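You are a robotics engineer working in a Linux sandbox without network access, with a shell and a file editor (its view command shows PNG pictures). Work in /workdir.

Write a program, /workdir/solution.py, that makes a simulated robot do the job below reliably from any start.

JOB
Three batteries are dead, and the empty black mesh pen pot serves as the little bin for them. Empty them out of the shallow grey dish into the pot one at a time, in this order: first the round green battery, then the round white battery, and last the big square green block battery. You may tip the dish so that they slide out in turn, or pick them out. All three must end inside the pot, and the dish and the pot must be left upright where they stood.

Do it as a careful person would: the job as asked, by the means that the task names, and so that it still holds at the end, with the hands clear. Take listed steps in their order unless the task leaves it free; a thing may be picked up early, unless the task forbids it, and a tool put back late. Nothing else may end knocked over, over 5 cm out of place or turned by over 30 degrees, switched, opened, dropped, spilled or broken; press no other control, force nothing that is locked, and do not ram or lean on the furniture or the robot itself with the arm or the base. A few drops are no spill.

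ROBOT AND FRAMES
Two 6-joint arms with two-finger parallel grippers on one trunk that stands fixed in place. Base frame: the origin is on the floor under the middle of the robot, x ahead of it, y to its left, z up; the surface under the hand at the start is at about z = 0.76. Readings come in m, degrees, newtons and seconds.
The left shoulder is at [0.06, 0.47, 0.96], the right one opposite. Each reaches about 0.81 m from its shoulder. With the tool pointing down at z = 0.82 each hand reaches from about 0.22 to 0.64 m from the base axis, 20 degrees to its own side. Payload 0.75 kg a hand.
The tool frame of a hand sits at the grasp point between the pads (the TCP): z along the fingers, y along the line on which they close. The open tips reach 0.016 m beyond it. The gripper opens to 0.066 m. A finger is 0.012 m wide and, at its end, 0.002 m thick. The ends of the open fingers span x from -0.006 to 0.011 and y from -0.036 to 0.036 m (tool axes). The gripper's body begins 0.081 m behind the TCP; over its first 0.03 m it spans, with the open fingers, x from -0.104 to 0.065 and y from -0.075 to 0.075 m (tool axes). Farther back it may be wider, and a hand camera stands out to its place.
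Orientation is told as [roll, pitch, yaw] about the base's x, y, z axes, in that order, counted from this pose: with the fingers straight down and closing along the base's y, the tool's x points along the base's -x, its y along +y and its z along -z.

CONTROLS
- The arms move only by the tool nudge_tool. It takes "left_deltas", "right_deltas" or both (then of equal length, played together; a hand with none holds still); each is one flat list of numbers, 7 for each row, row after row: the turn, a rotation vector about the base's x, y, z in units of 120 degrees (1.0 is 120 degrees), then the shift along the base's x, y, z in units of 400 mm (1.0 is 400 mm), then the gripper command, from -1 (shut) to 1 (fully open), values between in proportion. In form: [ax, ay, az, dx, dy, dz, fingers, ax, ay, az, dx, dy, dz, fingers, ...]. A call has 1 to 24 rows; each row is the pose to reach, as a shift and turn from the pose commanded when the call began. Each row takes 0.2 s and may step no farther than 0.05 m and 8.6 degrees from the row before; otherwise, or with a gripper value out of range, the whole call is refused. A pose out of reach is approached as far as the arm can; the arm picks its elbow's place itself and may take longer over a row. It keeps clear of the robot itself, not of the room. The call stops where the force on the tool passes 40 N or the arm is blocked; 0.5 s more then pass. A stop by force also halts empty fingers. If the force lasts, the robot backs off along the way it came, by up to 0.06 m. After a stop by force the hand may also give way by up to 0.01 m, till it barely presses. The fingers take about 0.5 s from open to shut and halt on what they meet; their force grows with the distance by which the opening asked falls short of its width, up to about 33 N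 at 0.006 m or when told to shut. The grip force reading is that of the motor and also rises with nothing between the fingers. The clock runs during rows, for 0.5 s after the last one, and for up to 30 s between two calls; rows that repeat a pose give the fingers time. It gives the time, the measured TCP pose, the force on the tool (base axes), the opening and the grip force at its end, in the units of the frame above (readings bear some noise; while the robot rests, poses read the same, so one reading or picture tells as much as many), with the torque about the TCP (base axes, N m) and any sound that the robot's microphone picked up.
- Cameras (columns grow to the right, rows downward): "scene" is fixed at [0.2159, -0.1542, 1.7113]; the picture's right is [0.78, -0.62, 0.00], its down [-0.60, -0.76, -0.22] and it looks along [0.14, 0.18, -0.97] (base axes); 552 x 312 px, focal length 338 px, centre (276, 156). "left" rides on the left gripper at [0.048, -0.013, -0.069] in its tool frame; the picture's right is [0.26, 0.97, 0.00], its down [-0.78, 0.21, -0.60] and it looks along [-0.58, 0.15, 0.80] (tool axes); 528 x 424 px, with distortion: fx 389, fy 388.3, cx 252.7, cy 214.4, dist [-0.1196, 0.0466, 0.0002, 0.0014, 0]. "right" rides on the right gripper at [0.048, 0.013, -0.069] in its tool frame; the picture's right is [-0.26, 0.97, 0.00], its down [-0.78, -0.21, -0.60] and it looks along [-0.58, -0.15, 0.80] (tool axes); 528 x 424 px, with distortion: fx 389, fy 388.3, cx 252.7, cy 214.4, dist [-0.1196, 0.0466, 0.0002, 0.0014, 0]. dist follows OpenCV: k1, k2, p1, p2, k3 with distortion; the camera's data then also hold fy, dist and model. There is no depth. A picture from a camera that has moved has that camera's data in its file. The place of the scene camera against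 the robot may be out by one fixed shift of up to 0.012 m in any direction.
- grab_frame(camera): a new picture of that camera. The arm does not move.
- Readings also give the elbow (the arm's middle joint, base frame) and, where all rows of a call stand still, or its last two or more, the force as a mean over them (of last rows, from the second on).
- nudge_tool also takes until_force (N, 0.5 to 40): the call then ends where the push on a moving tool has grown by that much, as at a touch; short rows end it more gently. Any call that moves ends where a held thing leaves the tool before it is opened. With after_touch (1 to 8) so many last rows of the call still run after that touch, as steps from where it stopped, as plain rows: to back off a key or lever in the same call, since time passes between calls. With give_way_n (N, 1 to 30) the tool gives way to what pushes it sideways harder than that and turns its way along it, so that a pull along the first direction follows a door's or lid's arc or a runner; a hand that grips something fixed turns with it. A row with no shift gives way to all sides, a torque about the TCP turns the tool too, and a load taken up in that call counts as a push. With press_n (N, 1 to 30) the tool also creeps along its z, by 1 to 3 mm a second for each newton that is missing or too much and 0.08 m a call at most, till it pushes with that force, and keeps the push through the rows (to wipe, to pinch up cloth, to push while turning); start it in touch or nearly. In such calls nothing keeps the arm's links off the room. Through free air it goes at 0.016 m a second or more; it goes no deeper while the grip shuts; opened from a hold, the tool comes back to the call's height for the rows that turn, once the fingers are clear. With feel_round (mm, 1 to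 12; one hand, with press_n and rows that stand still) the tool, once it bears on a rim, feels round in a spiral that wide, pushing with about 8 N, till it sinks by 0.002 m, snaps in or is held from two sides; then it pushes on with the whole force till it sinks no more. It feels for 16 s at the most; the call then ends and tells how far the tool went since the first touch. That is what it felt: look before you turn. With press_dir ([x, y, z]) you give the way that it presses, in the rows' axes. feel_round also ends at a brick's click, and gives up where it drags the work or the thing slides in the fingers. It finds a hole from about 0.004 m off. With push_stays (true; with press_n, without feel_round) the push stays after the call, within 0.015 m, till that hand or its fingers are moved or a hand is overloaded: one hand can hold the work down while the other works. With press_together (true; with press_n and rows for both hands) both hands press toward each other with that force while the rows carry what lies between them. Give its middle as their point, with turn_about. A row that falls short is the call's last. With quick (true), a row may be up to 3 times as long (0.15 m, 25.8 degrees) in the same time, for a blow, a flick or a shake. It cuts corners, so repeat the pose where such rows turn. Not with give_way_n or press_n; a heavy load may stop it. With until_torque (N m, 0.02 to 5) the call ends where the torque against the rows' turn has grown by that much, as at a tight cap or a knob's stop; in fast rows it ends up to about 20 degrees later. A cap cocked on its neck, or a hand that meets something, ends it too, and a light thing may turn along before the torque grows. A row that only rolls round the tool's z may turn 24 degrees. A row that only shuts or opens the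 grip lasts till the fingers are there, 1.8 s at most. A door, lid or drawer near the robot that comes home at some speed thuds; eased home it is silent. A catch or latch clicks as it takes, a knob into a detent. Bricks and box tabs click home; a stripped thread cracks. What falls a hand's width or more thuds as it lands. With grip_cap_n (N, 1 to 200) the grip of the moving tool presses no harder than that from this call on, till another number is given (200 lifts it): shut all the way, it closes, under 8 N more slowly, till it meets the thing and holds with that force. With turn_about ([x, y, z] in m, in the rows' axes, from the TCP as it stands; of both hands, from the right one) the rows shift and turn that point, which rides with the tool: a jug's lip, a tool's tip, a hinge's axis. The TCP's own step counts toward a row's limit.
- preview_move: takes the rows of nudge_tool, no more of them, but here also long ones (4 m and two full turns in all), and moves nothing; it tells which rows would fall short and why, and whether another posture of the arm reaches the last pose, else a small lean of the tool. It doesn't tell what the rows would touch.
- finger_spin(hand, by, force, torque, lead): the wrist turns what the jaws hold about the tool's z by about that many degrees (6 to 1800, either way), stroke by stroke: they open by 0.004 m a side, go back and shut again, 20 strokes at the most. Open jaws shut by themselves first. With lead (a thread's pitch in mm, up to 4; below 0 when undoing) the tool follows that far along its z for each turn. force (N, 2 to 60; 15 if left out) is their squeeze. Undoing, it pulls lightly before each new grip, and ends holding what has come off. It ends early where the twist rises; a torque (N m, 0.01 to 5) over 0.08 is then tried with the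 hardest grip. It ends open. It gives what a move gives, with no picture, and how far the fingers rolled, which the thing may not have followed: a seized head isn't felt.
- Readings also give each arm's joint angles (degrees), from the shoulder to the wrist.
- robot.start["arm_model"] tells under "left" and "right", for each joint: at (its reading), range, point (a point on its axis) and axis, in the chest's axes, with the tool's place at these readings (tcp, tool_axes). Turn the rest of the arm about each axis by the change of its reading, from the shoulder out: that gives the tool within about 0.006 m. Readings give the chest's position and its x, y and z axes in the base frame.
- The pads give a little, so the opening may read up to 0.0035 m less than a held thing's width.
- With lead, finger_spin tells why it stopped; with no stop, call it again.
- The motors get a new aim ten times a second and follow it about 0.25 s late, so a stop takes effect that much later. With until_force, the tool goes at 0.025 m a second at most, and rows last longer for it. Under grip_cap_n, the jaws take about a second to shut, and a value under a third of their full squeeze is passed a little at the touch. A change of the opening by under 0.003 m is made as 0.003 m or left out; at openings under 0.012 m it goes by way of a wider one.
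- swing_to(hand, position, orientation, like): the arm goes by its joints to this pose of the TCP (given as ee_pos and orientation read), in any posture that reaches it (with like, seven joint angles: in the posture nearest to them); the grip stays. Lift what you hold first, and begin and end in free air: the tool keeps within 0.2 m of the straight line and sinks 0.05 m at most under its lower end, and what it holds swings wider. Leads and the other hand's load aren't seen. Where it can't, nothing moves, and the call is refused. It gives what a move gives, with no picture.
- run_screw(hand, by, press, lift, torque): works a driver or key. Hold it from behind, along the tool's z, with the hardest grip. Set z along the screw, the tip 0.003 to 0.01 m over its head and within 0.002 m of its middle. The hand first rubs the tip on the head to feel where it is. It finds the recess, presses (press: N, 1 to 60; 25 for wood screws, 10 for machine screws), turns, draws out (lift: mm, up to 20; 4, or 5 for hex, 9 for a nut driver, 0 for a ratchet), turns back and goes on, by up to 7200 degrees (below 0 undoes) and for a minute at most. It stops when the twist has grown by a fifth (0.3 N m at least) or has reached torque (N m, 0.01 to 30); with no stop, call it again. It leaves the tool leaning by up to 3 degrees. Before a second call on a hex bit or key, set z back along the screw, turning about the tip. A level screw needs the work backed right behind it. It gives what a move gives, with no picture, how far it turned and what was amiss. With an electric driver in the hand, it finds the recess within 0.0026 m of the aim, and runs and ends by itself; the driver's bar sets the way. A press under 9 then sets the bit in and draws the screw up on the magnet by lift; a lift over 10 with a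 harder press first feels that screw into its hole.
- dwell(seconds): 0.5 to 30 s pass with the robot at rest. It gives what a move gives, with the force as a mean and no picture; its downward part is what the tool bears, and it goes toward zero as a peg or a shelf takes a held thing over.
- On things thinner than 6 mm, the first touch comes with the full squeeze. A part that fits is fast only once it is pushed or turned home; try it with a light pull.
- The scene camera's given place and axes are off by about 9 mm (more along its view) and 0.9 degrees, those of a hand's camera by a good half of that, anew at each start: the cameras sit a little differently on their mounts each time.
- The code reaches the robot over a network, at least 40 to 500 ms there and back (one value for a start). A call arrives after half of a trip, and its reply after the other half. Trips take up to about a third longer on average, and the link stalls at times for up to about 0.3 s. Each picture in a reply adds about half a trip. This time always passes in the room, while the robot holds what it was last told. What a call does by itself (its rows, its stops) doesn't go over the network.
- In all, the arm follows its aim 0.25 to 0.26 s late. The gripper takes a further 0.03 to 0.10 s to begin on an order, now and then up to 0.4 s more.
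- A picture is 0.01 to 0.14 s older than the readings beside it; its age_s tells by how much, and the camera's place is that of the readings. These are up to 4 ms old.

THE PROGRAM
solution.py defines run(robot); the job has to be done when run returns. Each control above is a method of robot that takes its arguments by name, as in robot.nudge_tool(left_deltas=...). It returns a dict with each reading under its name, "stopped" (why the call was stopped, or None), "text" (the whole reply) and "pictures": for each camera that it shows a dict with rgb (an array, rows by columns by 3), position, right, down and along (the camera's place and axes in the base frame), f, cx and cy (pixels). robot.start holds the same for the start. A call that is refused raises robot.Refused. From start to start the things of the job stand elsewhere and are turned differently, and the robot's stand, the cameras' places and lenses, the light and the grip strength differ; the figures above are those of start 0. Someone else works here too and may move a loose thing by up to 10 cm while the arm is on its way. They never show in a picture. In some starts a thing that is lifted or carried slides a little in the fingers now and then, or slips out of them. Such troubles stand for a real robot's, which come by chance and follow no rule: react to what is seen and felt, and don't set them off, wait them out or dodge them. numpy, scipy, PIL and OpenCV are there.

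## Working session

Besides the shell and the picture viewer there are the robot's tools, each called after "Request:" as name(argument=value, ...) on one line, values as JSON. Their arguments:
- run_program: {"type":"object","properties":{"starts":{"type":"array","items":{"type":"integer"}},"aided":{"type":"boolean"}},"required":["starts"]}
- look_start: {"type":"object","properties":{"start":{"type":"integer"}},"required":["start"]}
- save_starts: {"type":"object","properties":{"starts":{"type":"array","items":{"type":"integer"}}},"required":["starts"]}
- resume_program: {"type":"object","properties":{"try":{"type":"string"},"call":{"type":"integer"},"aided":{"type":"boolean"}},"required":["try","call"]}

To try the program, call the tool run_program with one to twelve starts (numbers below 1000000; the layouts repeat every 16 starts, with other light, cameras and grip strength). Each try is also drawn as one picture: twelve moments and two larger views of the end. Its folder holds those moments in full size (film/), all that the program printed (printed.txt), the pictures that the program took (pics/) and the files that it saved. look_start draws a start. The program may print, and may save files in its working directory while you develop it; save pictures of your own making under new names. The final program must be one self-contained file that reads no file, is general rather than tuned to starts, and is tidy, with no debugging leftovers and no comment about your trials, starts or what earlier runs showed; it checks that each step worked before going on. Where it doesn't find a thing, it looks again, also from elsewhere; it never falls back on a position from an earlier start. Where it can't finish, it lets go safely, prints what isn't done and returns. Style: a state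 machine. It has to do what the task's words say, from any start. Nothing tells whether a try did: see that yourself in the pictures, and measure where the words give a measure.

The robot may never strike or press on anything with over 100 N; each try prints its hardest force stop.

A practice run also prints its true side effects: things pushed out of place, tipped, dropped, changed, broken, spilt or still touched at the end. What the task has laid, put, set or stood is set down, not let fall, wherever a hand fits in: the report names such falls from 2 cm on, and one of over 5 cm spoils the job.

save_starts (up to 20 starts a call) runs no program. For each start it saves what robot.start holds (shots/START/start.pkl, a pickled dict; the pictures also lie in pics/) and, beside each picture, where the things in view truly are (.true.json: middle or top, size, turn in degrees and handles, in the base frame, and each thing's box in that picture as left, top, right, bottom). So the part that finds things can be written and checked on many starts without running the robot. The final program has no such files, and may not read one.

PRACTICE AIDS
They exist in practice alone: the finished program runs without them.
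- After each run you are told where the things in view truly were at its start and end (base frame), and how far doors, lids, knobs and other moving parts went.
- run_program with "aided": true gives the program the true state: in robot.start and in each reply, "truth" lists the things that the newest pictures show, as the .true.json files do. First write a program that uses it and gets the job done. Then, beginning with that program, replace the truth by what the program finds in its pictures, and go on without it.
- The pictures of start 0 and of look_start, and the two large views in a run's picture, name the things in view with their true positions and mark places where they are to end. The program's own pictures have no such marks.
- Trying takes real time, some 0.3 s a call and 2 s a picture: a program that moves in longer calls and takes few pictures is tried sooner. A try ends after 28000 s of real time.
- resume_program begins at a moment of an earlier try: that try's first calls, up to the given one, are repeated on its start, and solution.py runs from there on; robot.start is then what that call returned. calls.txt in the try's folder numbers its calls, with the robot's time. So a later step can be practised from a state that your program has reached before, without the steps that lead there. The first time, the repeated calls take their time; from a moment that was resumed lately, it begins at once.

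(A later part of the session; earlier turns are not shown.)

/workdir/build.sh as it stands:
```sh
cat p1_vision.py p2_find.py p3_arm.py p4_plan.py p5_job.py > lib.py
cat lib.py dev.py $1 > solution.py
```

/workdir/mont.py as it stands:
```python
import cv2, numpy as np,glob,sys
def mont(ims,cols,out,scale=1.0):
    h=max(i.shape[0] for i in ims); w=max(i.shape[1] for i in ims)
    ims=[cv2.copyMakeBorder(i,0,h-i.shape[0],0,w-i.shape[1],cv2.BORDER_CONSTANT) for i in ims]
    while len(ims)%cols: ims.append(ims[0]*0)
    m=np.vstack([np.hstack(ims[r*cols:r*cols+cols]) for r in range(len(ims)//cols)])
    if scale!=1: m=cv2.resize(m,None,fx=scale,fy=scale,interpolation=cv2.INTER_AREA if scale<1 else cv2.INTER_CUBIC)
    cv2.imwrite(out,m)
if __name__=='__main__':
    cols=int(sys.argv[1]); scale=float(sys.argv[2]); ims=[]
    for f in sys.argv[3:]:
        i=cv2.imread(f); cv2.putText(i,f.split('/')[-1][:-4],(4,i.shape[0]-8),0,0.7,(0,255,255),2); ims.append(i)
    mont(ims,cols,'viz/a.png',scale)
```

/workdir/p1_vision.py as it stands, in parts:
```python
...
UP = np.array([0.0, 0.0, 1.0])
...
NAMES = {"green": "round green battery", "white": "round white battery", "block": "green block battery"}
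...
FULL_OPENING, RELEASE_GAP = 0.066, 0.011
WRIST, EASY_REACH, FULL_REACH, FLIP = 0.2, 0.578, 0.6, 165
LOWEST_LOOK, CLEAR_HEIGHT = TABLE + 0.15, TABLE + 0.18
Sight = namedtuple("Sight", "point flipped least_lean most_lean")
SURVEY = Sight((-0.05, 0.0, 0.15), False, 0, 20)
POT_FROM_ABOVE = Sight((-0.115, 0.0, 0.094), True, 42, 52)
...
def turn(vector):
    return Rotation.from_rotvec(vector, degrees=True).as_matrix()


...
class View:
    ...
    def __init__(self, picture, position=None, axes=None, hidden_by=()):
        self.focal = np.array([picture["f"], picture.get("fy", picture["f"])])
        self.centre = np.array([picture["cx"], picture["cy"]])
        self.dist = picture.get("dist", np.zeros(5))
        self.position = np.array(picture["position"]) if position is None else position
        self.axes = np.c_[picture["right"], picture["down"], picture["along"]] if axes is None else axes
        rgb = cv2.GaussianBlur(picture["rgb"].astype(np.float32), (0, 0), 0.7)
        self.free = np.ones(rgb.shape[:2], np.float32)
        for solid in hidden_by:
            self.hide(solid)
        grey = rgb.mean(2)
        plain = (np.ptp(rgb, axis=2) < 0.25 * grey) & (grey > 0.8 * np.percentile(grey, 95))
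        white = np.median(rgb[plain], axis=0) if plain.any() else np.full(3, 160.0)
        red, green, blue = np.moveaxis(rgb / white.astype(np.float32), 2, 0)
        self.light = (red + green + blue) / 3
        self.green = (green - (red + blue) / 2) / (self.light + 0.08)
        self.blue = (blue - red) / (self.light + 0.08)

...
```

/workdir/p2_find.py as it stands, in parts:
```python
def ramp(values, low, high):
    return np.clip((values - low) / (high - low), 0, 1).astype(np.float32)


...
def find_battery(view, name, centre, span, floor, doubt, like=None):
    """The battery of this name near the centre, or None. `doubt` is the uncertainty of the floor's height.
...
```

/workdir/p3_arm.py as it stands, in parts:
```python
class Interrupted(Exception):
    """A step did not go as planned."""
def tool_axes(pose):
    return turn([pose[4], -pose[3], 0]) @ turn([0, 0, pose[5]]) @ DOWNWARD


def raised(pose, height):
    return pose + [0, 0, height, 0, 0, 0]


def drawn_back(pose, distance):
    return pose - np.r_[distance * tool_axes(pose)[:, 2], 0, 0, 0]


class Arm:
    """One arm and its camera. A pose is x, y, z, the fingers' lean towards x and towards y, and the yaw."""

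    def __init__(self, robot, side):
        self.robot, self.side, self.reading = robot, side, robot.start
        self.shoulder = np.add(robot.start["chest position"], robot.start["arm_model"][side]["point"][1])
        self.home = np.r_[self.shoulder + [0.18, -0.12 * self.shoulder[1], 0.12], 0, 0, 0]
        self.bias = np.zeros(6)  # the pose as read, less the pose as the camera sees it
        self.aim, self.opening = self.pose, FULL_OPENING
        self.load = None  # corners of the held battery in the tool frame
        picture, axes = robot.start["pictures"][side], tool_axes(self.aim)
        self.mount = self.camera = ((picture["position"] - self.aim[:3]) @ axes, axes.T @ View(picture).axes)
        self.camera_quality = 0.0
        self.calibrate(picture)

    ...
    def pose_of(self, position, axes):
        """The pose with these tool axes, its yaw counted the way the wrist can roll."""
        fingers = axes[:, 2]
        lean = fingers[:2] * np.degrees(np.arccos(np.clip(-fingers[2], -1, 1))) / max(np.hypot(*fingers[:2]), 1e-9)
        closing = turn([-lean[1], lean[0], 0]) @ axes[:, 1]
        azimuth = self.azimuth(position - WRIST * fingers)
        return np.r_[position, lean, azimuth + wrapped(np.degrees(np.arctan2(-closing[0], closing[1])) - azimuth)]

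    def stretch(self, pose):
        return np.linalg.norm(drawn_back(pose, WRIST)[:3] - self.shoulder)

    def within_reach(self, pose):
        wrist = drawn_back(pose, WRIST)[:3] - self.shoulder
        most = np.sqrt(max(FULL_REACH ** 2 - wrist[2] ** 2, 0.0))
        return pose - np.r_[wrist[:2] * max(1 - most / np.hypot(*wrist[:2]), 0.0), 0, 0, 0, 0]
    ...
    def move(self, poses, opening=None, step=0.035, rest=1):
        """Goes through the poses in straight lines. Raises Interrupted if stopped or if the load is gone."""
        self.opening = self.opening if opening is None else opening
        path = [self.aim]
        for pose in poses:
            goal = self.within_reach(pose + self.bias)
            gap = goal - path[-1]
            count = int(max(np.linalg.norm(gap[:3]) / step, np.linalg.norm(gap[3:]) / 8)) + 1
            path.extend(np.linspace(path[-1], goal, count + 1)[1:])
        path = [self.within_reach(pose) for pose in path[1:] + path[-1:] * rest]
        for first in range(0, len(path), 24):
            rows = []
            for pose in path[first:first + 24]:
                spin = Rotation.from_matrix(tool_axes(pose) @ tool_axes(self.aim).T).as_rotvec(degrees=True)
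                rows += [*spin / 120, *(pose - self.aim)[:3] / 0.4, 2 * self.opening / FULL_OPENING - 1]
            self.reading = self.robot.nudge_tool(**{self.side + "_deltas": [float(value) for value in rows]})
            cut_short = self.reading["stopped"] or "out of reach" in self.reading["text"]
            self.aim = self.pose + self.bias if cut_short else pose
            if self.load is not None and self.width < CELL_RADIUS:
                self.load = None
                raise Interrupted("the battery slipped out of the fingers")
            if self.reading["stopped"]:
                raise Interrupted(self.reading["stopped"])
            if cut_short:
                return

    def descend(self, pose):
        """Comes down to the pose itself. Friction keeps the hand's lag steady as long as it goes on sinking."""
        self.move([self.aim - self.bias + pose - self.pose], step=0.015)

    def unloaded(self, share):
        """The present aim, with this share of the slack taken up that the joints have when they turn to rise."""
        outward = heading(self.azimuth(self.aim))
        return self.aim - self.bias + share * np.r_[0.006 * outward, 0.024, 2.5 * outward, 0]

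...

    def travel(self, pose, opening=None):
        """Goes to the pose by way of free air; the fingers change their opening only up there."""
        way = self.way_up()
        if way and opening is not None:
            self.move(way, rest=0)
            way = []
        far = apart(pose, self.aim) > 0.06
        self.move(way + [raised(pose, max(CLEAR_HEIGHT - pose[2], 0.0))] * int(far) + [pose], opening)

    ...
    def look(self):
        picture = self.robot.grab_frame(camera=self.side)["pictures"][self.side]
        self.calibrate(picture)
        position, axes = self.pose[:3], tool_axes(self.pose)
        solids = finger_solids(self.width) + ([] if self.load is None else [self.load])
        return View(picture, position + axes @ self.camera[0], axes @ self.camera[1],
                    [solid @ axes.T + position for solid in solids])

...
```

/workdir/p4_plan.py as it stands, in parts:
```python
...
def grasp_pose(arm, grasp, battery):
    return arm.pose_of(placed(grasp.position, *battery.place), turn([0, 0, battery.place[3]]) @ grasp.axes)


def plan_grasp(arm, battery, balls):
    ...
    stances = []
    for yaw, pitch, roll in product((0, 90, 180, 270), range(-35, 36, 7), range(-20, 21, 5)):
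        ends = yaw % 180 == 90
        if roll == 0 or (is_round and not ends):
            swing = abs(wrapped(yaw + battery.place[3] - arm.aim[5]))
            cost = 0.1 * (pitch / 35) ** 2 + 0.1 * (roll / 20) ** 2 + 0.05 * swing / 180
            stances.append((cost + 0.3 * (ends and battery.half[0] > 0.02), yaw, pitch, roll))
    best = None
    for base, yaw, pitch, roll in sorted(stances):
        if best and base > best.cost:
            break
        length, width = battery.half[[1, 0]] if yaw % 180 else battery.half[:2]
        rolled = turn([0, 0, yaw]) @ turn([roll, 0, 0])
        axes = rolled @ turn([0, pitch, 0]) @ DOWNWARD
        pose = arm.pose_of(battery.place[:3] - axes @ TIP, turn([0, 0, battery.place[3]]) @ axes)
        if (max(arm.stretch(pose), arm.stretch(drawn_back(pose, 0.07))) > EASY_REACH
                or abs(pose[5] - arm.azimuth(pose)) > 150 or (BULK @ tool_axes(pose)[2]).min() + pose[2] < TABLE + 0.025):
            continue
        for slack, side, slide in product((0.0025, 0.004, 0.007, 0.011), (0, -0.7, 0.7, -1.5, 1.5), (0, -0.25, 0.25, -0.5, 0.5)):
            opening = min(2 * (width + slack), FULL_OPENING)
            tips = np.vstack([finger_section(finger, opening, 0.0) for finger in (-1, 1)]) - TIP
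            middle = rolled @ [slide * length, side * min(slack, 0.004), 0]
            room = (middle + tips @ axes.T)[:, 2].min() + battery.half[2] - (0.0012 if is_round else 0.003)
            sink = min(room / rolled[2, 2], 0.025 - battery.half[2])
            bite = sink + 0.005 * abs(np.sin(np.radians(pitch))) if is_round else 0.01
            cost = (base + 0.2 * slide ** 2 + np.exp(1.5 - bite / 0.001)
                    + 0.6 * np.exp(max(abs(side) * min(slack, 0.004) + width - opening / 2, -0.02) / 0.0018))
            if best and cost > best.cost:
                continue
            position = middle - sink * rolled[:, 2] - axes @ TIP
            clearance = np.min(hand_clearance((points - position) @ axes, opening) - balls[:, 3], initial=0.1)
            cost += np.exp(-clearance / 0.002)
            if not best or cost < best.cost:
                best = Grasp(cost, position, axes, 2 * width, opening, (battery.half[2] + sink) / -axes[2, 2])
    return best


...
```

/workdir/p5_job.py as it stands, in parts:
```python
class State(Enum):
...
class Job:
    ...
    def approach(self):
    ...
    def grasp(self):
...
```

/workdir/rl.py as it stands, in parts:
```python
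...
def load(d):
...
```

```bash
cd /workdir; cat p5_job.py dev.py x_touch.py
```

```text
class State(Enum):
    PREPARE = auto()
    FIND_POT = auto()
    FIND_DISH = auto()
    FIND_BATTERY = auto()
    APPROACH = auto()
    GRASP = auto()
    CARRY = auto()
    RELEASE = auto()
    CHECK = auto()
    RECOVER = auto()
    GIVE_UP = auto()
    FINISH = auto()
    END = auto()


def table_places(near):
    """Places that together cover the table within reach, the nearest first."""
    return sorted(product((0.32, 0.44, 0.56), np.arange(-0.36, 0.37, 0.12)), key=lambda place: apart(place, near))


class Job:
    """The state machine. Each state is the method of its name and returns the state that follows."""

    def __init__(self, robot):
        self.robot = robot
        self.arms = [Arm(robot, side) for side in ("left", "right")]
        self.todo = list(NAMES)
        self.dish = self.pot = self.battery = self.plan = None
        self.seen = {}
        self.places = []
        self.setbacks = 0
        self.trouble = None

    def run(self):
        state = State.PREPARE
        while state is not State.END:
            try:
                state = getattr(self, state.name.lower())()
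            except (Interrupted, self.robot.Refused) as error:
                self.trouble = str(error)
                state = State.RECOVER

    def scene(self):
        return View(self.robot.grab_frame(camera="scene")["pictures"]["scene"])

    def take_arm_for(self, place):
        """Changes to the nearer arm if the place is too far for the one in use and that one is empty."""
        nearest = min(self.arms, key=lambda arm: apart(arm.shoulder, place))
        if nearest is not self.arm and self.arm.load is None and apart(self.arm.shoulder, place) > 0.68:
            self.arm.travel(self.arm.home, FULL_OPENING)
            self.arm = nearest

    def look_at(self, point, sight):
        self.arm.bias = np.zeros(6)
        self.arm.travel(self.arm.facing(np.array(point), sight), FULL_OPENING if self.arm.load is None else None)
        return self.arm.look()

    def see_pot(self, place, sight):
        point = np.r_[place[:2], POT_TOP]
        view = self.look_at(point, sight)
        pot = find_pot(view, point, 0.14)
        self.pot = self.pot if pot is None else pot
        return None if pot is None else view

    def survey(self, place):
        """Looks at a place on the table and notes the dish and the batteries there. Tells if the dish showed."""
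        self.take_arm_for(place)
        view = self.look_at([*place[:2], DISH_FLOOR], SURVEY)
        dish = find_dish(view, place, 0.12, self.arm.pose[:3])
        if dish is not None:
            self.arm.level(view, dish[3:5], dish[5])
            self.dish = dish[:3]
        floor, doubt = (TABLE, 0.008) if dish is None else (DISH_FLOOR, 0.0015)
        found = [find_battery(view, name, place, 0.12, floor, doubt) for name in self.todo]
        self.seen = {battery.name: battery for battery in found if battery}
        return dish is not None

    def prepare(self):
        for arm in self.arms:
            arm.travel(arm.home, FULL_OPENING)
        self.dish = np.array(spot_dish(self.scene(), MIDDLE, 0.3)[1:])
        self.take_arm_for(self.dish)
        return State.FIND_POT

    def find_pot(self):
        holding = self.arm.load is not None
        hints = [spot[1:3] for spot in spot_pot(self.scene(), MIDDLE, 0.25, 3) if spot[0] > 0.5]
        known = [] if self.pot is None else [self.pot]
        for place in known + hints + table_places(MIDDLE if self.pot is None else self.pot):
            if apart(place, self.arm.shoulder) > 0.82:
                self.take_arm_for(place)
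            if self.see_pot(place, POT_FROM_AFAR if holding else POT_FROM_ABOVE):
                return State.CARRY if holding else State.FIND_DISH
        self.trouble = "the pot was not found"
        return State.GIVE_UP

    def find_dish(self):
        near = np.mean([self.dish[:2]] + [self.seen[name].place[:2] for name in self.todo if name in self.seen], axis=0)
        for place in [near if apart(near, self.dish) < 0.04 else self.dish] + table_places(self.dish):
            if self.survey(place):
                self.places = self.places + [self.dish[:2]] + table_places(self.dish)
                return State.FIND_BATTERY
        self.trouble = "the dish was not found"
        return State.GIVE_UP

    def find_battery(self):
        name = self.todo[0]
        while name not in self.seen and self.places:
            self.survey(self.places.pop(0))
        if name not in self.seen:
            self.trouble = f"the {NAMES[name]} was not found"
            return State.GIVE_UP
        self.places, self.battery = [], self.seen[name]
        others = [battery for battery in self.seen.values() if battery is not self.battery]
        self.plan = plan_grasp(self.arm, self.battery, obstacles(self.dish, self.pot, others))
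        if not self.plan:
            raise Interrupted(f"the {NAMES[name]} is out of reach")
        return State.APPROACH

    def approach(self):
        arm, plan = self.arm, self.plan
        pose = grasp_pose(arm, plan, self.battery)
        arm.travel(drawn_back(pose, plan.depth + 0.11), plan.opening)
        arm.move([drawn_back(pose, plan.depth + 0.055)], step=0.02)
        for span, back in ((0.025, plan.depth + 0.022), (0.008, plan.depth + 0.003), (0.006, 0.0)):
            name, half, place = self.battery
            battery = find_battery(arm.look(), name, place, span, place[2] - half[2], 0.004, self.battery)
            if not battery:
                raise Interrupted(f"the {NAMES[name]} is no longer where it was")
            self.battery, pose = battery, grasp_pose(arm, plan, battery)
            arm.descend(drawn_back(pose, back))
        if arm.pose[2] > pose[2] + 0.0012:
            arm.descend(np.r_[arm.pose[:2], pose[2], arm.pose[3:]])
        if arm.pose[2] > pose[2] + 0.004:
            raise Interrupted("the fingers did not get down beside the battery")
        return State.GRASP

    def grasp(self):
        arm, battery = self.arm, self.battery
        load = (placed(battery.hull, *battery.place) - arm.pose[:3]) @ tool_axes(arm.pose)
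        arm.move([arm.unloaded(0.3)], 0.0, rest=3)
        if abs(arm.width + 0.0012 - self.plan.width) > 0.003:
            arm.move([arm.unloaded(0.0)], self.plan.opening, rest=2)
            raise Interrupted("the fingers did not close on the battery")
        arm.load = load - [0, load[:, 1].mean(), 0]
        return State.CARRY

    def carry(self):
        arm = self.arm
        if not self.see_pot(self.pot, POT_AHEAD):
            return State.FIND_POT
        for height, go in ((0.035, lambda pose: arm.move([pose], step=0.02)), (0.0, arm.descend)):
            pose = plan_release(arm, self.pot, arm.width + RELEASE_GAP)
            if pose is None:
                self.trouble = "the pot is out of reach"
                return State.GIVE_UP
            go(raised(pose, height))
            pot = find_pot(arm.look(), self.pot, 0.012)
            if pot is None:
                raise Interrupted("the pot is no longer where it was")
            self.pot = pot
        middle = arm.pose[:3] + tool_axes(arm.pose) @ arm.load.mean(0)
        if apart(middle, self.pot) > 0.013 or middle[2] > self.pot[2] + 0.04:
            raise Interrupted("the battery did not get into the pot's mouth")
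        return State.RELEASE

    def release(self):
        arm = self.arm
        arm.load = None
        arm.move([arm.unloaded(0.0)], arm.width + RELEASE_GAP, rest=3)
        return State.CHECK

    def check(self):
        name = self.todo[0]
        for shift in ((0, 0), (-0.04, 0.04), (0.04, 0.04)):
            view = self.see_pot(self.pot[:2] + shift, POT_FROM_ABOVE)
            if view and area_in_pot(view, name, self.pot) > 6e-5:
                print(f"The {NAMES[name]} is in the pot.")
                self.todo.pop(0)
                self.setbacks = 0
                return State.FIND_DISH if self.todo else State.FINISH
        self.places = table_places(self.pot)
        return State.FIND_DISH

    def recover(self):
        print(f"Setback: {self.trouble}.")
        self.setbacks += 1
        if self.setbacks > 10:
            return State.GIVE_UP
        if self.pot is None:
            return State.PREPARE
        if self.arm.load is not None:
            return State.CARRY
        self.places = [self.arm.pose[:2]]
        return State.CHECK if apart(self.arm.pose, self.pot) < 0.08 and self.arm.pose[2] > POT_TOP - 0.03 else State.FIND_DISH

    def give_up(self):
        arm = self.arm
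        print(f"Not done, because {self.trouble}: " + ", ".join(NAMES[name] for name in self.todo) + ".")
        try:
            if arm.load is not None:
                pose = grasp_pose(arm, self.plan, self.battery)
                arm.travel(drawn_back(pose, 0.1))
                arm.move([pose], step=0.015)
                arm.load = None
                arm.move([pose], self.plan.opening, rest=3)
        except (Interrupted, self.robot.Refused) as error:
            print(f"The battery could not be put back: {error}.")
        return State.FINISH

    def finish(self):
        try:
            self.arm.travel(self.arm.home)
        except (Interrupted, self.robot.Refused) as error:
            print(f"The arm could not be parked: {error}.")
        return State.END


def run(robot):
    Job(robot).run()


# ---- development wrapper -------------------------------------------------
import pickle
LOG = []
_run = run


def _wrap(cls, name, after):
    inner = getattr(cls, name)

    def outer(self, *args, **kwargs):
        result, error = None, None
        try:
            result = inner(self, *args, **kwargs)
            return result
        except Exception as caught:
            error = repr(caught)
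            raise
        finally:
            after(self, args, result, error)
    setattr(cls, name, outer)


class Spy:
    def __init__(self, robot):
        self.robot, self.start, self.Refused, self.count = robot, robot.start, robot.Refused, 0
        self.truth = robot.start.get("truth")

    def nudge_tool(self, **kwargs):
        self.count += 1
        return self.robot.nudge_tool(**kwargs)

    def grab_frame(self, camera):
        self.count += 1
        reply = self.robot.grab_frame(camera=camera)
        picture = dict(reply["pictures"][camera])
        picture["rgb"] = cv2.imencode(".png", picture["rgb"])[1]
        LOG.append(("picture", dict(camera=camera, picture=picture, truth=reply.get("truth"), call=self.count, trace=len(TRACE))))
        return reply


def _looked(arm, args, view, error):
    LOG[-1][1].update(pose=arm.pose, bias=arm.bias.copy(), width=arm.width, load=arm.load, cam=arm.camera, quality=arm.camera_quality)


def _moved(arm, args, result, error):
    reading = {k: v for k, v in arm.reading.items() if k not in ("pictures", "truth", "arm_model")}
    LOG.append(("move", dict(side=arm.side, goal=args[0][-1], aim=arm.aim - arm.bias, pose=arm.pose, width=arm.width, reading=reading, error=error, call=arm.robot.count)))


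def _descended(arm, args, result, error):
    LOG[-1][1].update(wanted=args[0])


def _state(name):
    def after(job, args, result, error):
        LOG.append(("state", dict(name=name, next=result and result.name, error=error, todo=list(job.todo), dish=job.dish, pot=job.pot, call=job.robot.count,
                                  battery=job.battery and tuple(job.battery), plan=job.plan and tuple(job.plan), seen={k: tuple(v) for k, v in job.seen.items()}, side=job.arm.side)))
    return after


_wrap(Arm, "look", _looked)
_wrap(Arm, "move", _moved)
_wrap(Arm, "descend", _descended)
for _s in State:
    if _s is not State.END:
        _wrap(Job, _s.name.lower(), _state(_s.name))


def run(robot):
    try:
        _run(Spy(robot))
    finally:
        trace = [(n, t if np.isscalar(t) else [(s, h, tuple(f)) for s, h, f in t]) for n, t in TRACE]
        pickle.dump(dict(log=LOG, trace=trace, truth=robot.start.get("truth")), open("log.pkl", "wb"))


def approach(self):
    arm, plan = self.arm, self.plan
    pose = grasp_pose(arm, plan, self.battery)
    arm.travel(drawn_back(pose, plan.depth + 0.11), plan.opening)
    arm.move([drawn_back(pose, plan.depth + 0.055)], step=0.02)
    for span, back in ((0.025, plan.depth + 0.022), (0.008, plan.depth + 0.003), (0.006, 0.006)):
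        name, half, place = self.battery
        battery = find_battery(arm.look(), name, place, span, place[2] - half[2], 0.004, self.battery) or self.battery
        self.battery, pose = battery, grasp_pose(arm, plan, battery)
        arm.descend(drawn_back(pose, back))
    if name != "block":
        stalls = 0
        for k in range(12):
            z = arm.pose[2]
            arm.move([raised(arm.aim - arm.bias, -0.0015)])
            LOG[-1][1].update(touch=k)
            stalls = stalls + 1 if z - arm.pose[2] < 0.0004 else 0
            if stalls >= 2:
                break
        for k in range(4):
            arm.move([arm.unloaded(0.25)])
            LOG[-1][1].update(unload=k)
        arm.look()
    else:
        arm.descend(pose)
    return State.GRASP


Job.approach = approach
_wrap(Job, "approach", _state("APPROACH"))
```

```bash
cd /workdir; cat ana.py rl.py show.py t_play2.py; ls runs; ls runs/008*
```

```text
from rl import *
lo,hi=(int(sys.argv[2]),int(sys.argv[3])) if len(sys.argv)>3 else (0,1e9)
for d in sorted(glob.glob(sys.argv[1])):
    L,D=load(d); print('==',d); last={KEY.get(t['name']):t for t in D['truth'] or [] if t['name'] in KEY}
    for k,e in L:
        on=lo<=e['call']<=hi
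        if k=='picture':
            mv=''
            for n in KEY.values():
                t=e['T'].get(n)
                if t and (n not in last or np.linalg.norm(np.subtract(t['centre'],last[n]['centre']))>0.0025):
                    if e.get('load') is None or n!=e['state']['todo'][0]: mv+=f" [{n}->{t['centre']} {t['yaw']:.0f} {t['tilt']}]"
                    last[n]=t
            if on: print(' ',e['call'],'pic',fitstr(e['fits']),mv)
        elif k=='move' and on:
            if 'wanted' in e: print(' ',e['call'],'desc miss',(e['pose']-e['wanted'])*[1e3,1e3,1e3,1,1,1],'Fz',e['reading'][e['side']+'_wrist_force'][2],e['error'] or '')
            elif e['error'] or 'out of reach' in e['reading']['text']: print(' ',e['call'],'move',e['error'],(e['pose']*[1e3,1e3,1e3,1,1,1]).round(),e['reading']['stopped'])
        elif k=='state' and on:
            x=''
            if e['name']=='find_battery' and e['plan']: x='cost %.2f open %.0f axes %s half %s at %s'%(e['plan'][0],e['plan'][4]*1e3,Rotation.from_matrix(e['plan'][2]@DOWNWARD).as_euler('ZXY',degrees=True).round(),e['battery'][1]*1e3,e['battery'][2]*[1e3,1e3,1e3,1])
            if x or e['error']: print(e['call'],e['name'],e['side'],'->',e['next'],e['error'] or '',x)
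from lib import *
import pickle,glob,sys
np.set_printoptions(precision=1,suppress=True,linewidth=200)
KEY={'green rechargeable battery':'green','white rechargeable battery':'white','block battery':'block','battery dish':'dish','pen pot':'pot'}
def load(d):
    D=pickle.load(open(d+'/log.pkl','rb')); L=D['log']; T={KEY.get(t['name'],t['name']):t for t in D['truth'] or []}
    pics=[e for k,e in L if k=='picture']
    for e,n in zip(pics,pics[1:]+[None]):
        e['fits']=D['trace'][e['trace']:n['trace'] if n else None]
        e['visible']=[KEY.get(t['name'],t['name']) for t in e['truth'] or []]
        T={**T,**{KEY.get(t['name'],t['name']):t for t in e['truth'] or []}}; e['T']=T
    st=None
    for k,e in reversed(L):
        if k=='state': st=e
        else: e['state']=st
    return L,D
def rgb(e): return cv2.imdecode(e['picture']['rgb'],1)
def view(e):
    p=dict(e['picture']); p['rgb']=rgb(e)
    if 'pose' not in e: return View(p)
    pos,ax=e['pose'][:3],tool_axes(e['pose']); solids=finger_solids(e['width'])+([] if e['load'] is None else [e['load']])
    return View(p,pos+ax@e['cam'][0],ax@e['cam'][1],[s@ax.T+pos for s in solids])
def fitstr(fits):
    out=[]
    for n,t in fits:
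        if np.isscalar(t): out.append('area %.0f'%(t*1e6))
        elif not t: out.append(n+' -')
        else:
            s,h,f=max(t,key=lambda x:x[0]+x[2][3]); out.append('%s %.2f/%.2f/%.2f'%(n,s,f[2],f[3]))
    return ' '.join(out)
from rl import *
from mont import mont
def draw(e,d):
    im=rgb(e)[...,::-1].copy(); v=view(e); im[v.free<0.5]=im[v.free<0.5]*0.7+np.array([40,0,0])
    for n,t in e['fits']:
        if n=='dish' and t[0][2][3]>0.6 and t[0][0]>.25:
            f=t[0][2][0]; v.level(e['pose'][:3],f[3:5],f[5])
            cv2.polylines(im,[v.project(placed(np.c_[corners(DISH_INNER),np.full(4,DISH_TOP)][[0,1,3,2]],f[0],f[1],0,f[2])).round().astype(np.int32)],True,(255,255,0))
        if np.isscalar(t) or not t or n=='dish': continue
        s,h,f=max(t,key=lambda x:x[0]+x[2][3])
        solid=ring(.04,0)+f[0][:3] if n=='pot' else placed(Battery(n,h,f[0]).hull,*f[0])
        cv2.polylines(im,[v.project(solid[v.outline(solid)]).round().astype(np.int32)],True,(0,0,255) if f[3]>.5 else (255,0,255))
    cv2.putText(im,f"{d.split('start')[1]}:{e['call']} {e['state']['name']}",(4,410),0,.6,(0,255,255),2); return im
if __name__=='__main__':
    ims=[]
    for a in sys.argv[1:]:
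        g,calls=a.split(':'); d=sorted(glob.glob(f'runs/*start{g}'))[-1]; L,_=load(d); P={e['call']:e for k,e in L if k=='picture'}
        for c in calls.split(','):
            if '-' in c: lo,hi=map(int,c.split('-')); ims+=[draw(e,d) for k,e in P.items() if lo<=k<=hi]
            else: ims.append(draw(P[int(c)],d))
    n=len(ims); mont(ims,min(n,3 if n in(5,6,9) else 4),'viz/a.png',1 if n<4 or n in (5,6) else 0.75)
from rl import *
from scipy.optimize import least_squares
S=np.array([.06,.47,.96]); M=pickle.load(open('shots/0/start.pkl','rb'))['arm_model']['left']
idx=[0,1,3,4,5,6]
def fk(q):
    p=np.array(M['tcp']); R=np.array(M['tool_axes']).T
    for j,a in reversed(list(zip(idx,q))):
        r=turn(np.array(M['axis'][j])/np.linalg.norm(M['axis'][j])*(a-M['at'][j])); p=r@(p-M['point'][j])+M['point'][j]; R=r@R
    return p+[0,0,.96],R
def ik(pose,q0):
    def f(q): p,R=fk(q); return np.r_[(p-pose[:3])*1000,Rotation.from_matrix(R@tool_axes(pose).T).as_rotvec(degrees=True)*3]
    return least_squares(f,q0).x
if __name__=='__main__':
  L,D=load(sys.argv[1]); lo,hi=map(int,sys.argv[2:4])
  for k,e in L:
    if k=='move' and e['side']=='left' and lo<=e['call']<=hi:
        r=e['reading']; arm=Arm.__new__(Arm); arm.side='left'; arm.reading=r; arm.shoulder=S; arm.bias=np.zeros(6); p=arm.pose; aim=e['aim']+p-e['pose']
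        q=np.array(r['left_joint angles'])[idx]; qm=ik(p,q); qa=ik(aim,q)
        print(e['call'],(p[:3]*1e3),'lag',(p-aim)*[1e3,1e3,1e3,1,1,1],'q',qm[[1,2,4]],'qlag',(qm-qa).round(2).tolist(),'F',r['left_wrist_force'][2],'miss',(e['pose']-e['wanted'])[:3]*1e3 if 'wanted' in e else '')
002_start0
003_start0
004_start0
004_start2
005_start101
005_start102
005_start103
005_start104
005_start105
005_start106
005_start107
005_start110
006_start101
006_start102
007_start112
007_start114
007_start123
008_start112
008_start114
008_start119
008_start120
008_start123
008_start126
runs/008_start112:
calls.txt
film
film.png
log.pkl
pics
printed.txt
solution.py

runs/008_start114:
calls.txt
film
film.png
log.pkl
pics
printed.txt
solution.py

runs/008_start119:
calls.txt
film
film.png
log.pkl
pics
printed.txt
solution.py

runs/008_start120:
calls.txt
film
film.png
log.pkl
pics
printed.txt
solution.py

runs/008_start123:
calls.txt
film
film.png
log.pkl
pics
printed.txt
solution.py

runs/008_start126:
calls.txt
film
film.png
log.pkl
pics
printed.txt
solution.py
```

```bash
cd /workdir; python3 t_play2.py runs/008_start120 1 45 | cut -c1-230
```

```text
1 [ 242.   414.  1083.6] lag [ 2.   0.4  3.5  0.  -0.3  0.2] q [-31.8 114.7  97.1] qlag [-0.6, 0.36, -0.9, 0.29, 0.45, -0.36] F 7.2 miss 
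5 [ 320.6 -151.3  997. ] lag [-0.8  3.9 -5.5  0.3  2.   0.6] q [41.1 48.8 48.9] qlag [0.27, 0.22, -0.1, -1.44, 1.67, 1.35] F -6.7 miss 
7 [340.9 104.2 910.8] lag [-2.1  2.2 -2.2 -0.1  0.1 -0. ] q [24.4 84.6 71.1] qlag [0.03, -0.33, 0.98, 0.02, -0.51, 0.03] F 3.7 miss 
9 [424.3 137.7 906.9] lag [-2.   1.2  5.5  0.2 -0.6  0. ] q [31.  74.5 75. ] qlag [-0.08, -1.16, 0.9, 0.35, -0.29, -0.16] F 6.4 miss 
10 [424.  138.  850.9] lag [-2.3  1.5  4.5  0.3 -0.6 -0.1] q [34.7 79.3 66.4] qlag [-0.06, -1.28, 1.37, 0.29, -0.72, -0.26] F 5.2 miss 
12 [424.4 139.6 812.4] lag [-2.1  1.5  4.1  0.3 -0.5 -0.4] q [38.5 80.6 62. ] qlag [-0.05, -1.21, 1.39, 0.21, -0.76, -0.56] F 5.3 miss [ 0.2  0.1 -0.4]
14 [424.4 139.7 794.4] lag [-1.8  1.8  4.1  0.3 -0.6 -0.5] q [40.2 81.3 59.4] qlag [-0.12, -1.25, 1.5, 0.31, -0.9, -0.73] F 5.6 miss [0.3 0.2 0. ]
16 [424.2 140.1 784.3] lag [-1.9  2.3  4.1  0.3 -0.6  0. ] q [41.3 81.5 58.3] qlag [-0.13, -1.29, 1.6, 0.23, -0.92, -0.22] F 5.3 miss [-0.1  0.5 -0. ]
17 [423.6 140.9 781.7] lag [-2.5  3.1  3.   0.1 -0.4  0. ] q [41.5 81.6 58.2] qlag [-0.17, -1.21, 1.7, 0.29, -0.88, -0.29] F 5.5 miss 
18 [424.2 140.2 780.8] lag [-1.9  2.4  3.6  0.3 -0.7  0. ] q [41.6 81.6 57.8] qlag [-0.17, -1.28, 1.71, 0.32, -1.1, -0.3] F 5.5 miss 
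19 [424.2 140.3 779.4] lag [-1.9  2.5  3.7  0.3 -0.6  0. ] q [41.8 81.6 57.7] qlag [-0.15, -1.27, 1.67, 0.23, -1.0, -0.23] F 6.4 miss 
20 [424.2 140.3 779.3] lag [-1.9  2.5  5.1  0.4 -0.6  0. ] q [41.7 81.7 57.6] qlag [-0.12, -1.47, 1.74, 0.16, -0.95, -0.17] F 8.0 miss 
21 [424.3 140.2 779.2] lag [-1.8  2.4  6.5  0.4 -0.7  0. ] q [41.7 81.7 57.5] qlag [-0.15, -1.64, 1.75, 0.25, -0.86, -0.25] F 10.6 miss 
22 [424.4 140.2 779.2] lag [-2.8  3.4  0.5  0.  -0.3  0. ] q [41.7 81.8 57.3] qlag [-0.17, -0.93, 1.73, 0.27, -1.06, -0.26] F 6.1 miss 
23 [424.4 140.1 779.2] lag [-3.9  4.3 -5.5 -0.3  0.2 -0.1] q [41.7 81.8 57.3] qlag [-0.1, -0.16, 1.58, 0.1, -1.06, -0.2] F 1.3 miss 
24 [424.3 140.1 779.3] lag [ -5.1   5.3 -11.4  -0.8   0.5  -0.1] q [41.6 81.9 57.2] qlag [-0.12, 0.53, 1.56, 0.2, -1.17, -0.27] F -2.6 miss 
25 [425.  140.  781.3] lag [ -5.5   6.2 -15.4  -1.1   0.9  -0.1] q [41.4 81.9 57.3] qlag [-0.12, 1.05, 1.42, 0.05, -1.09, -0.18] F -8.0 miss 
27 [424.4 139.7 786.5] lag [ -7.5   7.1 -17.4  -1.6   1.2   0. ] q [40.7 82.  57.7] qlag [-0.11, 1.24, 1.49, 0.24, -0.72, -0.18] F -8.1 miss 
28 [349.1 -99.  948.8] lag [-1.8  4.1 -4.3 -0.2  2.1  0.1] q [43.8 47.6 62.5] qlag [0.26, 0.52, -0.71, -1.0, 2.14, 0.62] F -5.6 miss 
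30 [ 359.1 -119.4  899. ] lag [-4.6  3.1 -5.6  0.1  2.1  0.3] q [53.3 38.9 62.6] qlag [0.64, 0.41, -0.25, -1.5, 1.68, 1.36] F -3.3 miss 
32 [ 365.3 -124.9  872.9] lag [-2.9  2.3 -1.4  0.4  1.8  0.4] q [54.5 42.3 55.7] qlag [0.54, 0.27, -0.7, -1.7, 1.82, 1.55] F 2.0 miss [ 1.7 -0.7  4.2]
34 [ 365.7 -124.6  872.5] lag [-2.5  2.6 -1.8  0.4  1.9  0.3] q [54.5 42.3 55.8] qlag [0.52, 0.33, -0.76, -1.78, 1.88, 1.47] F 0.9 miss 
35 [ 356.9 -105.9  913.4] lag [ -3.1   3.1 -27.6  -0.7   3.7   0.4] q [46.  50.8 55.5] qlag [0.51, 2.6, -0.7, -1.61, 1.7, 1.48] F 1.5 miss 
36 [ 344.1 -152.7  969.5] lag [ -0.3   2.8 -33.7  -0.8   4.4   0.1] q [44.3 48.4 45.8] qlag [0.27, 2.8, -0.66, -1.52, 2.29, 1.04] F -5.2 miss 
38 [361.3  88.9 906.6] lag [-3.3  2.4 -6.4 -0.4  0.3  0.1] q [29.6 76.9 74. ] qlag [0.08, -0.08, 1.4, 0.13, -0.84, 0.14] F 2.4 miss 
40 [458.8 108.3 901.2] lag [-0.9  1.8  3.7  0.5 -0.4  0.3] q [ 54.   34.7 102.9] qlag [-0.09, -1.91, 2.9, -0.04, -1.6, 0.06] F 5.9 miss 
41 [443.4 112.4 831.9] lag [ -3.    5.3 -12.2  -0.8   0.7   0.5] q [53.4 49.4 90.4] qlag [-0.21, 0.14, 2.27, -0.05, -1.32, 0.01] F 1.2 miss 
43 [433.2 111.6 806.4] lag [ -5.6   7.3 -18.3  -1.3   1.    0.6] q [52.9 55.3 84.5] qlag [-0.22, 0.63, 2.66, 0.04, -1.59, 0.05] F -5.1 miss [-2.6  2.  -6.1]
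45 [432.6 108.6 800.1] lag [ -4.3   6.4 -12.4  -0.9   0.8   0.4] q [52.9 56.5 82.3] qlag [-0.19, 0.27, 2.14, -0.05, -1.14, -0.0] F -2.9 miss [ 1.2 -0.9  5.9]
```

```bash
cd /workdir; python3 -c "
import pickle
M=pickle.load(open('shots/0/start.pkl','rb'))
print(M['arm_model']['left']); print([k for k in M.keys()])"; cat runs/008_start120/printed.txt | head -20
```

```text
{'at': [49.85, 5.73, 0.0, 71.67, -0.06, 103.16, 49.76], 'range': [[-175.0, 175.0], [-104.0, 70.0], [0.0, 0.0], [2.0, 178.0], [-175.0, 175.0], [-105.0, 126.0], [-175.0, 175.0]], 'point': [[0.06, 0.47, -0.048], [0.06, 0.47, 0.0], [0.06, 0.47, 0.0], [0.1175, 0.4018, 0.2926], [0.2434, 0.2526, 0.3362], [0.3063, 0.178, 0.358], [0.3057, 0.1789, 0.2532]], 'axis': [[0.0, 0.0, -1.0], [0.7643, 0.6448, 0.0], [0.0, 0.0, 0.0], [0.7643, 0.6448, 0.0], [-0.6293, 0.7459, -0.2181], [0.7642, 0.645, 0.0011], [0.0055, -0.0081, 1.0]], 'slides': [False, False, False, False, False, False, False], 'tcp': [0.3053, 0.1797, 0.1582], 'tool_axes': [[-1.0, 0.0005, 0.0047], [0.0005, 1.0, 0.0081], [-0.0047, 0.0081, -1.0]]}
['stopped', 'text', 'clock', 'left_ee_pos', 'left_orientation', 'left_wrist_force', 'left_wrist_torque', 'left_width', 'left_gripper_force', 'left_joint angles', 'left_elbow', 'right_ee_pos', 'right_orientation', 'right_wrist_force', 'right_wrist_torque', 'right_width', 'right_gripper_force', 'right_joint angles', 'right_elbow', 'chest position', 'chest axes', 'pictures', 'arm_model']
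The round green battery is in the pot.
Setback: the fingers did not close on the battery.
Setback: the fingers did not close on the battery.
Setback: the fingers did not close on the battery.
Setback: the fingers did not close on the battery.
Setback: the fingers did not close on the battery.
Setback: the fingers did not close on the battery.
Setback: the fingers did not close on the battery.
Setback: the fingers did not close on the battery.
Setback: the fingers did not close on the battery.
Setback: the fingers did not close on the battery.
Setback: the fingers did not close on the battery.
Not done, because the fingers did not close on the battery: round white battery, green block battery.
```

```bash
cd /workdir; mkdir -p bak; cp p1_vision.py p2_find.py p3_arm.py p4_plan.py p5_job.py bak/
python3 - <<'E'
import re
def sub(f,a,b,c=1):
    s=open(f).read(); assert s.count(a)>=1,(f,a); open(f,'w').write(s.replace(a,b) if c==0 else s.replace(a,b,c))
sub('p1_vision.py','WRIST, EASY_REACH, FULL_REACH, FLIP = 0.2, 0.578, 0.6, 165\n','UPPER_ARM, FOREARM, WRIST = 0.306, 0.3, 0.2\nEASY_REACH, FULL_REACH, FLIP, SHOULDER_PLAY = 0.578, 0.6, 165, 2.25\n')
sub('p1_vision.py','SURVEY = Sight((-0.05, 0.0, 0.15)','SURVEY = Sight((-0.035, 0.0, 0.15)')
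sub('p1_vision.py','''        self.green = (green - (red + blue) / 2) / (self.light + 0.08)
''','''        self.chroma = green - (red + blue) / 2
        self.green = self.chroma / (self.light + 0.08)
''')
sub('p3_arm.py','''class Arm:
''','''def backed_off(pose, distance):
    """The pose moved upwards, but not along the line on which the fingers close."""
    closing = tool_axes(pose)[:, 1]
    way = UP - closing[2] * closing
    return pose + np.r_[distance * way / np.linalg.norm(way), 0, 0, 0]


class Arm:
''')
sub('p3_arm.py','''        self.load = None  # corners''','''        self.play = SHOULDER_PLAY / 2  # how far the shoulder's aim must sink, in degrees, before the joint follows
        self.load = None  # corners''')
sub('p3_arm.py','''    def stretch(self, pose):
        return np.linalg.norm(drawn_back(pose, WRIST)[:3] - self.shoulder)

    def within_reach(self, pose):
        wrist = drawn_back(pose, WRIST)[:3] - self.shoulder
''','''    def wrist(self, pose):
        return drawn_back(pose, WRIST)[:3] - self.shoulder

    def stretch(self, pose):
        return np.linalg.norm(self.wrist(pose))

    def elevation(self, pose):
        """How steeply the upper arm rises at this pose, in degrees."""
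        stretch = self.stretch(pose)
        bend = np.arccos(min((UPPER_ARM ** 2 + stretch ** 2 - FOREARM ** 2) / (2 * UPPER_ARM * stretch), 1))
        return np.degrees(np.arcsin(self.wrist(pose)[2] / stretch) + bend)

    def within_reach(self, pose):
        wrist = self.wrist(pose)
''')
sub('p3_arm.py','''        path = [self.within_reach(pose) for pose in path[1:] + path[-1:] * rest]
''','''        path = [self.within_reach(pose) for pose in path[1:] + path[-1:] * rest]
        for rise in np.diff([self.elevation(pose) for pose in [self.aim] + path]):
            self.play = np.clip(self.play + rise, 0, SHOULDER_PLAY)
''')
s=open('p3_arm.py').read()
a=s.index('    def descend(self, pose):'); b=s.index('    def travel(self')
s=s[:a]+'''    def poised(self, share):
        """The present aim, swung within the shoulder's play: at 0 the arm is about to sink, at 1 to rise."""
        axis = np.cross(self.wrist(self.aim), UP)
        swing = turn((share * SHOULDER_PLAY - self.play) * axis / np.linalg.norm(axis))
        return self.pose_of(swing @ (self.aim[:3] - self.shoulder) + self.shoulder, swing @ tool_axes(self.aim)) - self.bias

    def descend(self, pose):
        """Comes down to the pose itself, allowing for the hand's present lag and for the shoulder's play."""
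        start = self.poised(self.elevation(pose + self.bias) > self.elevation(self.pose + self.bias))
        self.move([start, start + pose - self.pose], step=0.015)

    def way_up(self):
        """Poses that draw the fingers out from between things and up into free air."""
        if self.pose[2] > LOWEST_LOOK - 0.015:
            return []
        out = backed_off(self.poised(1), 0.05)
        return [self.poised(1), out, raised(out, max(CLEAR_HEIGHT - out[2], 0.0))]

'''+s[b:]
open('p3_arm.py','w').write(s)

sub('p4_plan.py','(0.0012 if is_round else 0.003)','(0.0026 if is_round else 0.004)')
sub('p4_plan.py','np.exp(1.5 - bite / 0.001)','np.exp(0.3 - bite / 0.001)')
sub('p4_plan.py','(battery.half[2] + sink) / -axes[2, 2])','battery.half[2] + sink)')
sub('p4_plan.py','''            continue
        for slack''','''            continue
        base += 0.2 * ramp(arm.stretch(pose), 0.53, EASY_REACH)
        for slack''')
s=open('p4_plan.py').read()
s=s.replace('''    for base, yaw, pitch, roll in sorted(stances):
        if best and base > best.cost:''','''    for base, yaw, pitch, roll in sorted(stances):
        if best and base > best.cost:''')
open('p4_plan.py','w').write(s)

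s=open('p5_job.py').read()
a=s.index('    def approach(self):'); b=s.index('    def grasp(self):')
s=s[:a]+'''    def approach(self):
        arm, plan = self.arm, self.plan
        pose = grasp_pose(arm, plan, self.battery)
        arm.travel(drawn_back(pose, plan.depth + 0.11), plan.opening)
        arm.move([drawn_back(pose, plan.depth + 0.06)], step=0.02)
        for span, above, back in ((0.025, plan.depth + 0.012, 0.014), (0.008, plan.depth + 0.004, 0.0), (0.006, 0.0, 0.0)):
            name, half, place = self.battery
            battery = find_battery(arm.look(), name, place, span, place[2] - half[2], 0.004, self.battery)
            if not battery:
                raise Interrupted(f"the {NAMES[name]} is no longer where it was")
            self.battery, pose = battery, grasp_pose(arm, plan, battery)
            arm.descend(drawn_back(backed_off(pose, above), back))
        for _ in range(4):
            if arm.pose[2] < pose[2] + 0.001:
                break
            arm.descend(np.r_[arm.pose[:2], pose[2], arm.pose[3:]])
        if arm.pose[2] > pose[2] + 0.003:
            raise Interrupted("the fingers did not get down beside the battery")
        return State.GRASP

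'''+s[b:]
s=s.replace('arm.unloaded(0.3)','arm.poised(0.55)').replace('arm.unloaded(0.0)','arm.poised(0.5)')
open('p5_job.py','w').write(s)
sub('ana.py',"e['name']=='find_battery'","e['name']=='FIND_BATTERY'")
E
sh build.sh; cat t_h.py | head -40
```

```text
from rl import *
for d in sorted(glob.glob(sys.argv[1])):
    L,D=load(d); line=''
    for k,e in L:
        if k=='picture' and e['state']['name'].lower()=='approach':
            n,t=e['fits'][0]
            if not t: continue
            s,h,f=max(t,key=lambda x:x[0]+x[2][3])
            line+=' | %s z%+.1f(%.1f) sh%.2f'%(e['call'],(f[0][2]-h[2]-DISH_FLOOR)*1e3,f[1][2]*1e3,f[3]); q=e['quality']; b=e['bias']
        if k=='move' and 'wanted' in e and e['state']['name'].lower()=='approach': m=e
        if k=='state' and e['name'].lower()=='approach':
            p=m['pose']; tips=np.vstack([finger_section(s,e['plan'][4],0) for s in(-1,1)])@tool_axes(p).T+p[:3]
            print(d[-3:],e['todo'][0],line,'tip %.1f'%((tips[:,2].min()-DISH_FLOOR)*1e3),'Fz',m['reading']['left_wrist_force'][2],'q %.2f'%q,'bias',b[2:]*[1e3,1,1,1]); line=''
```

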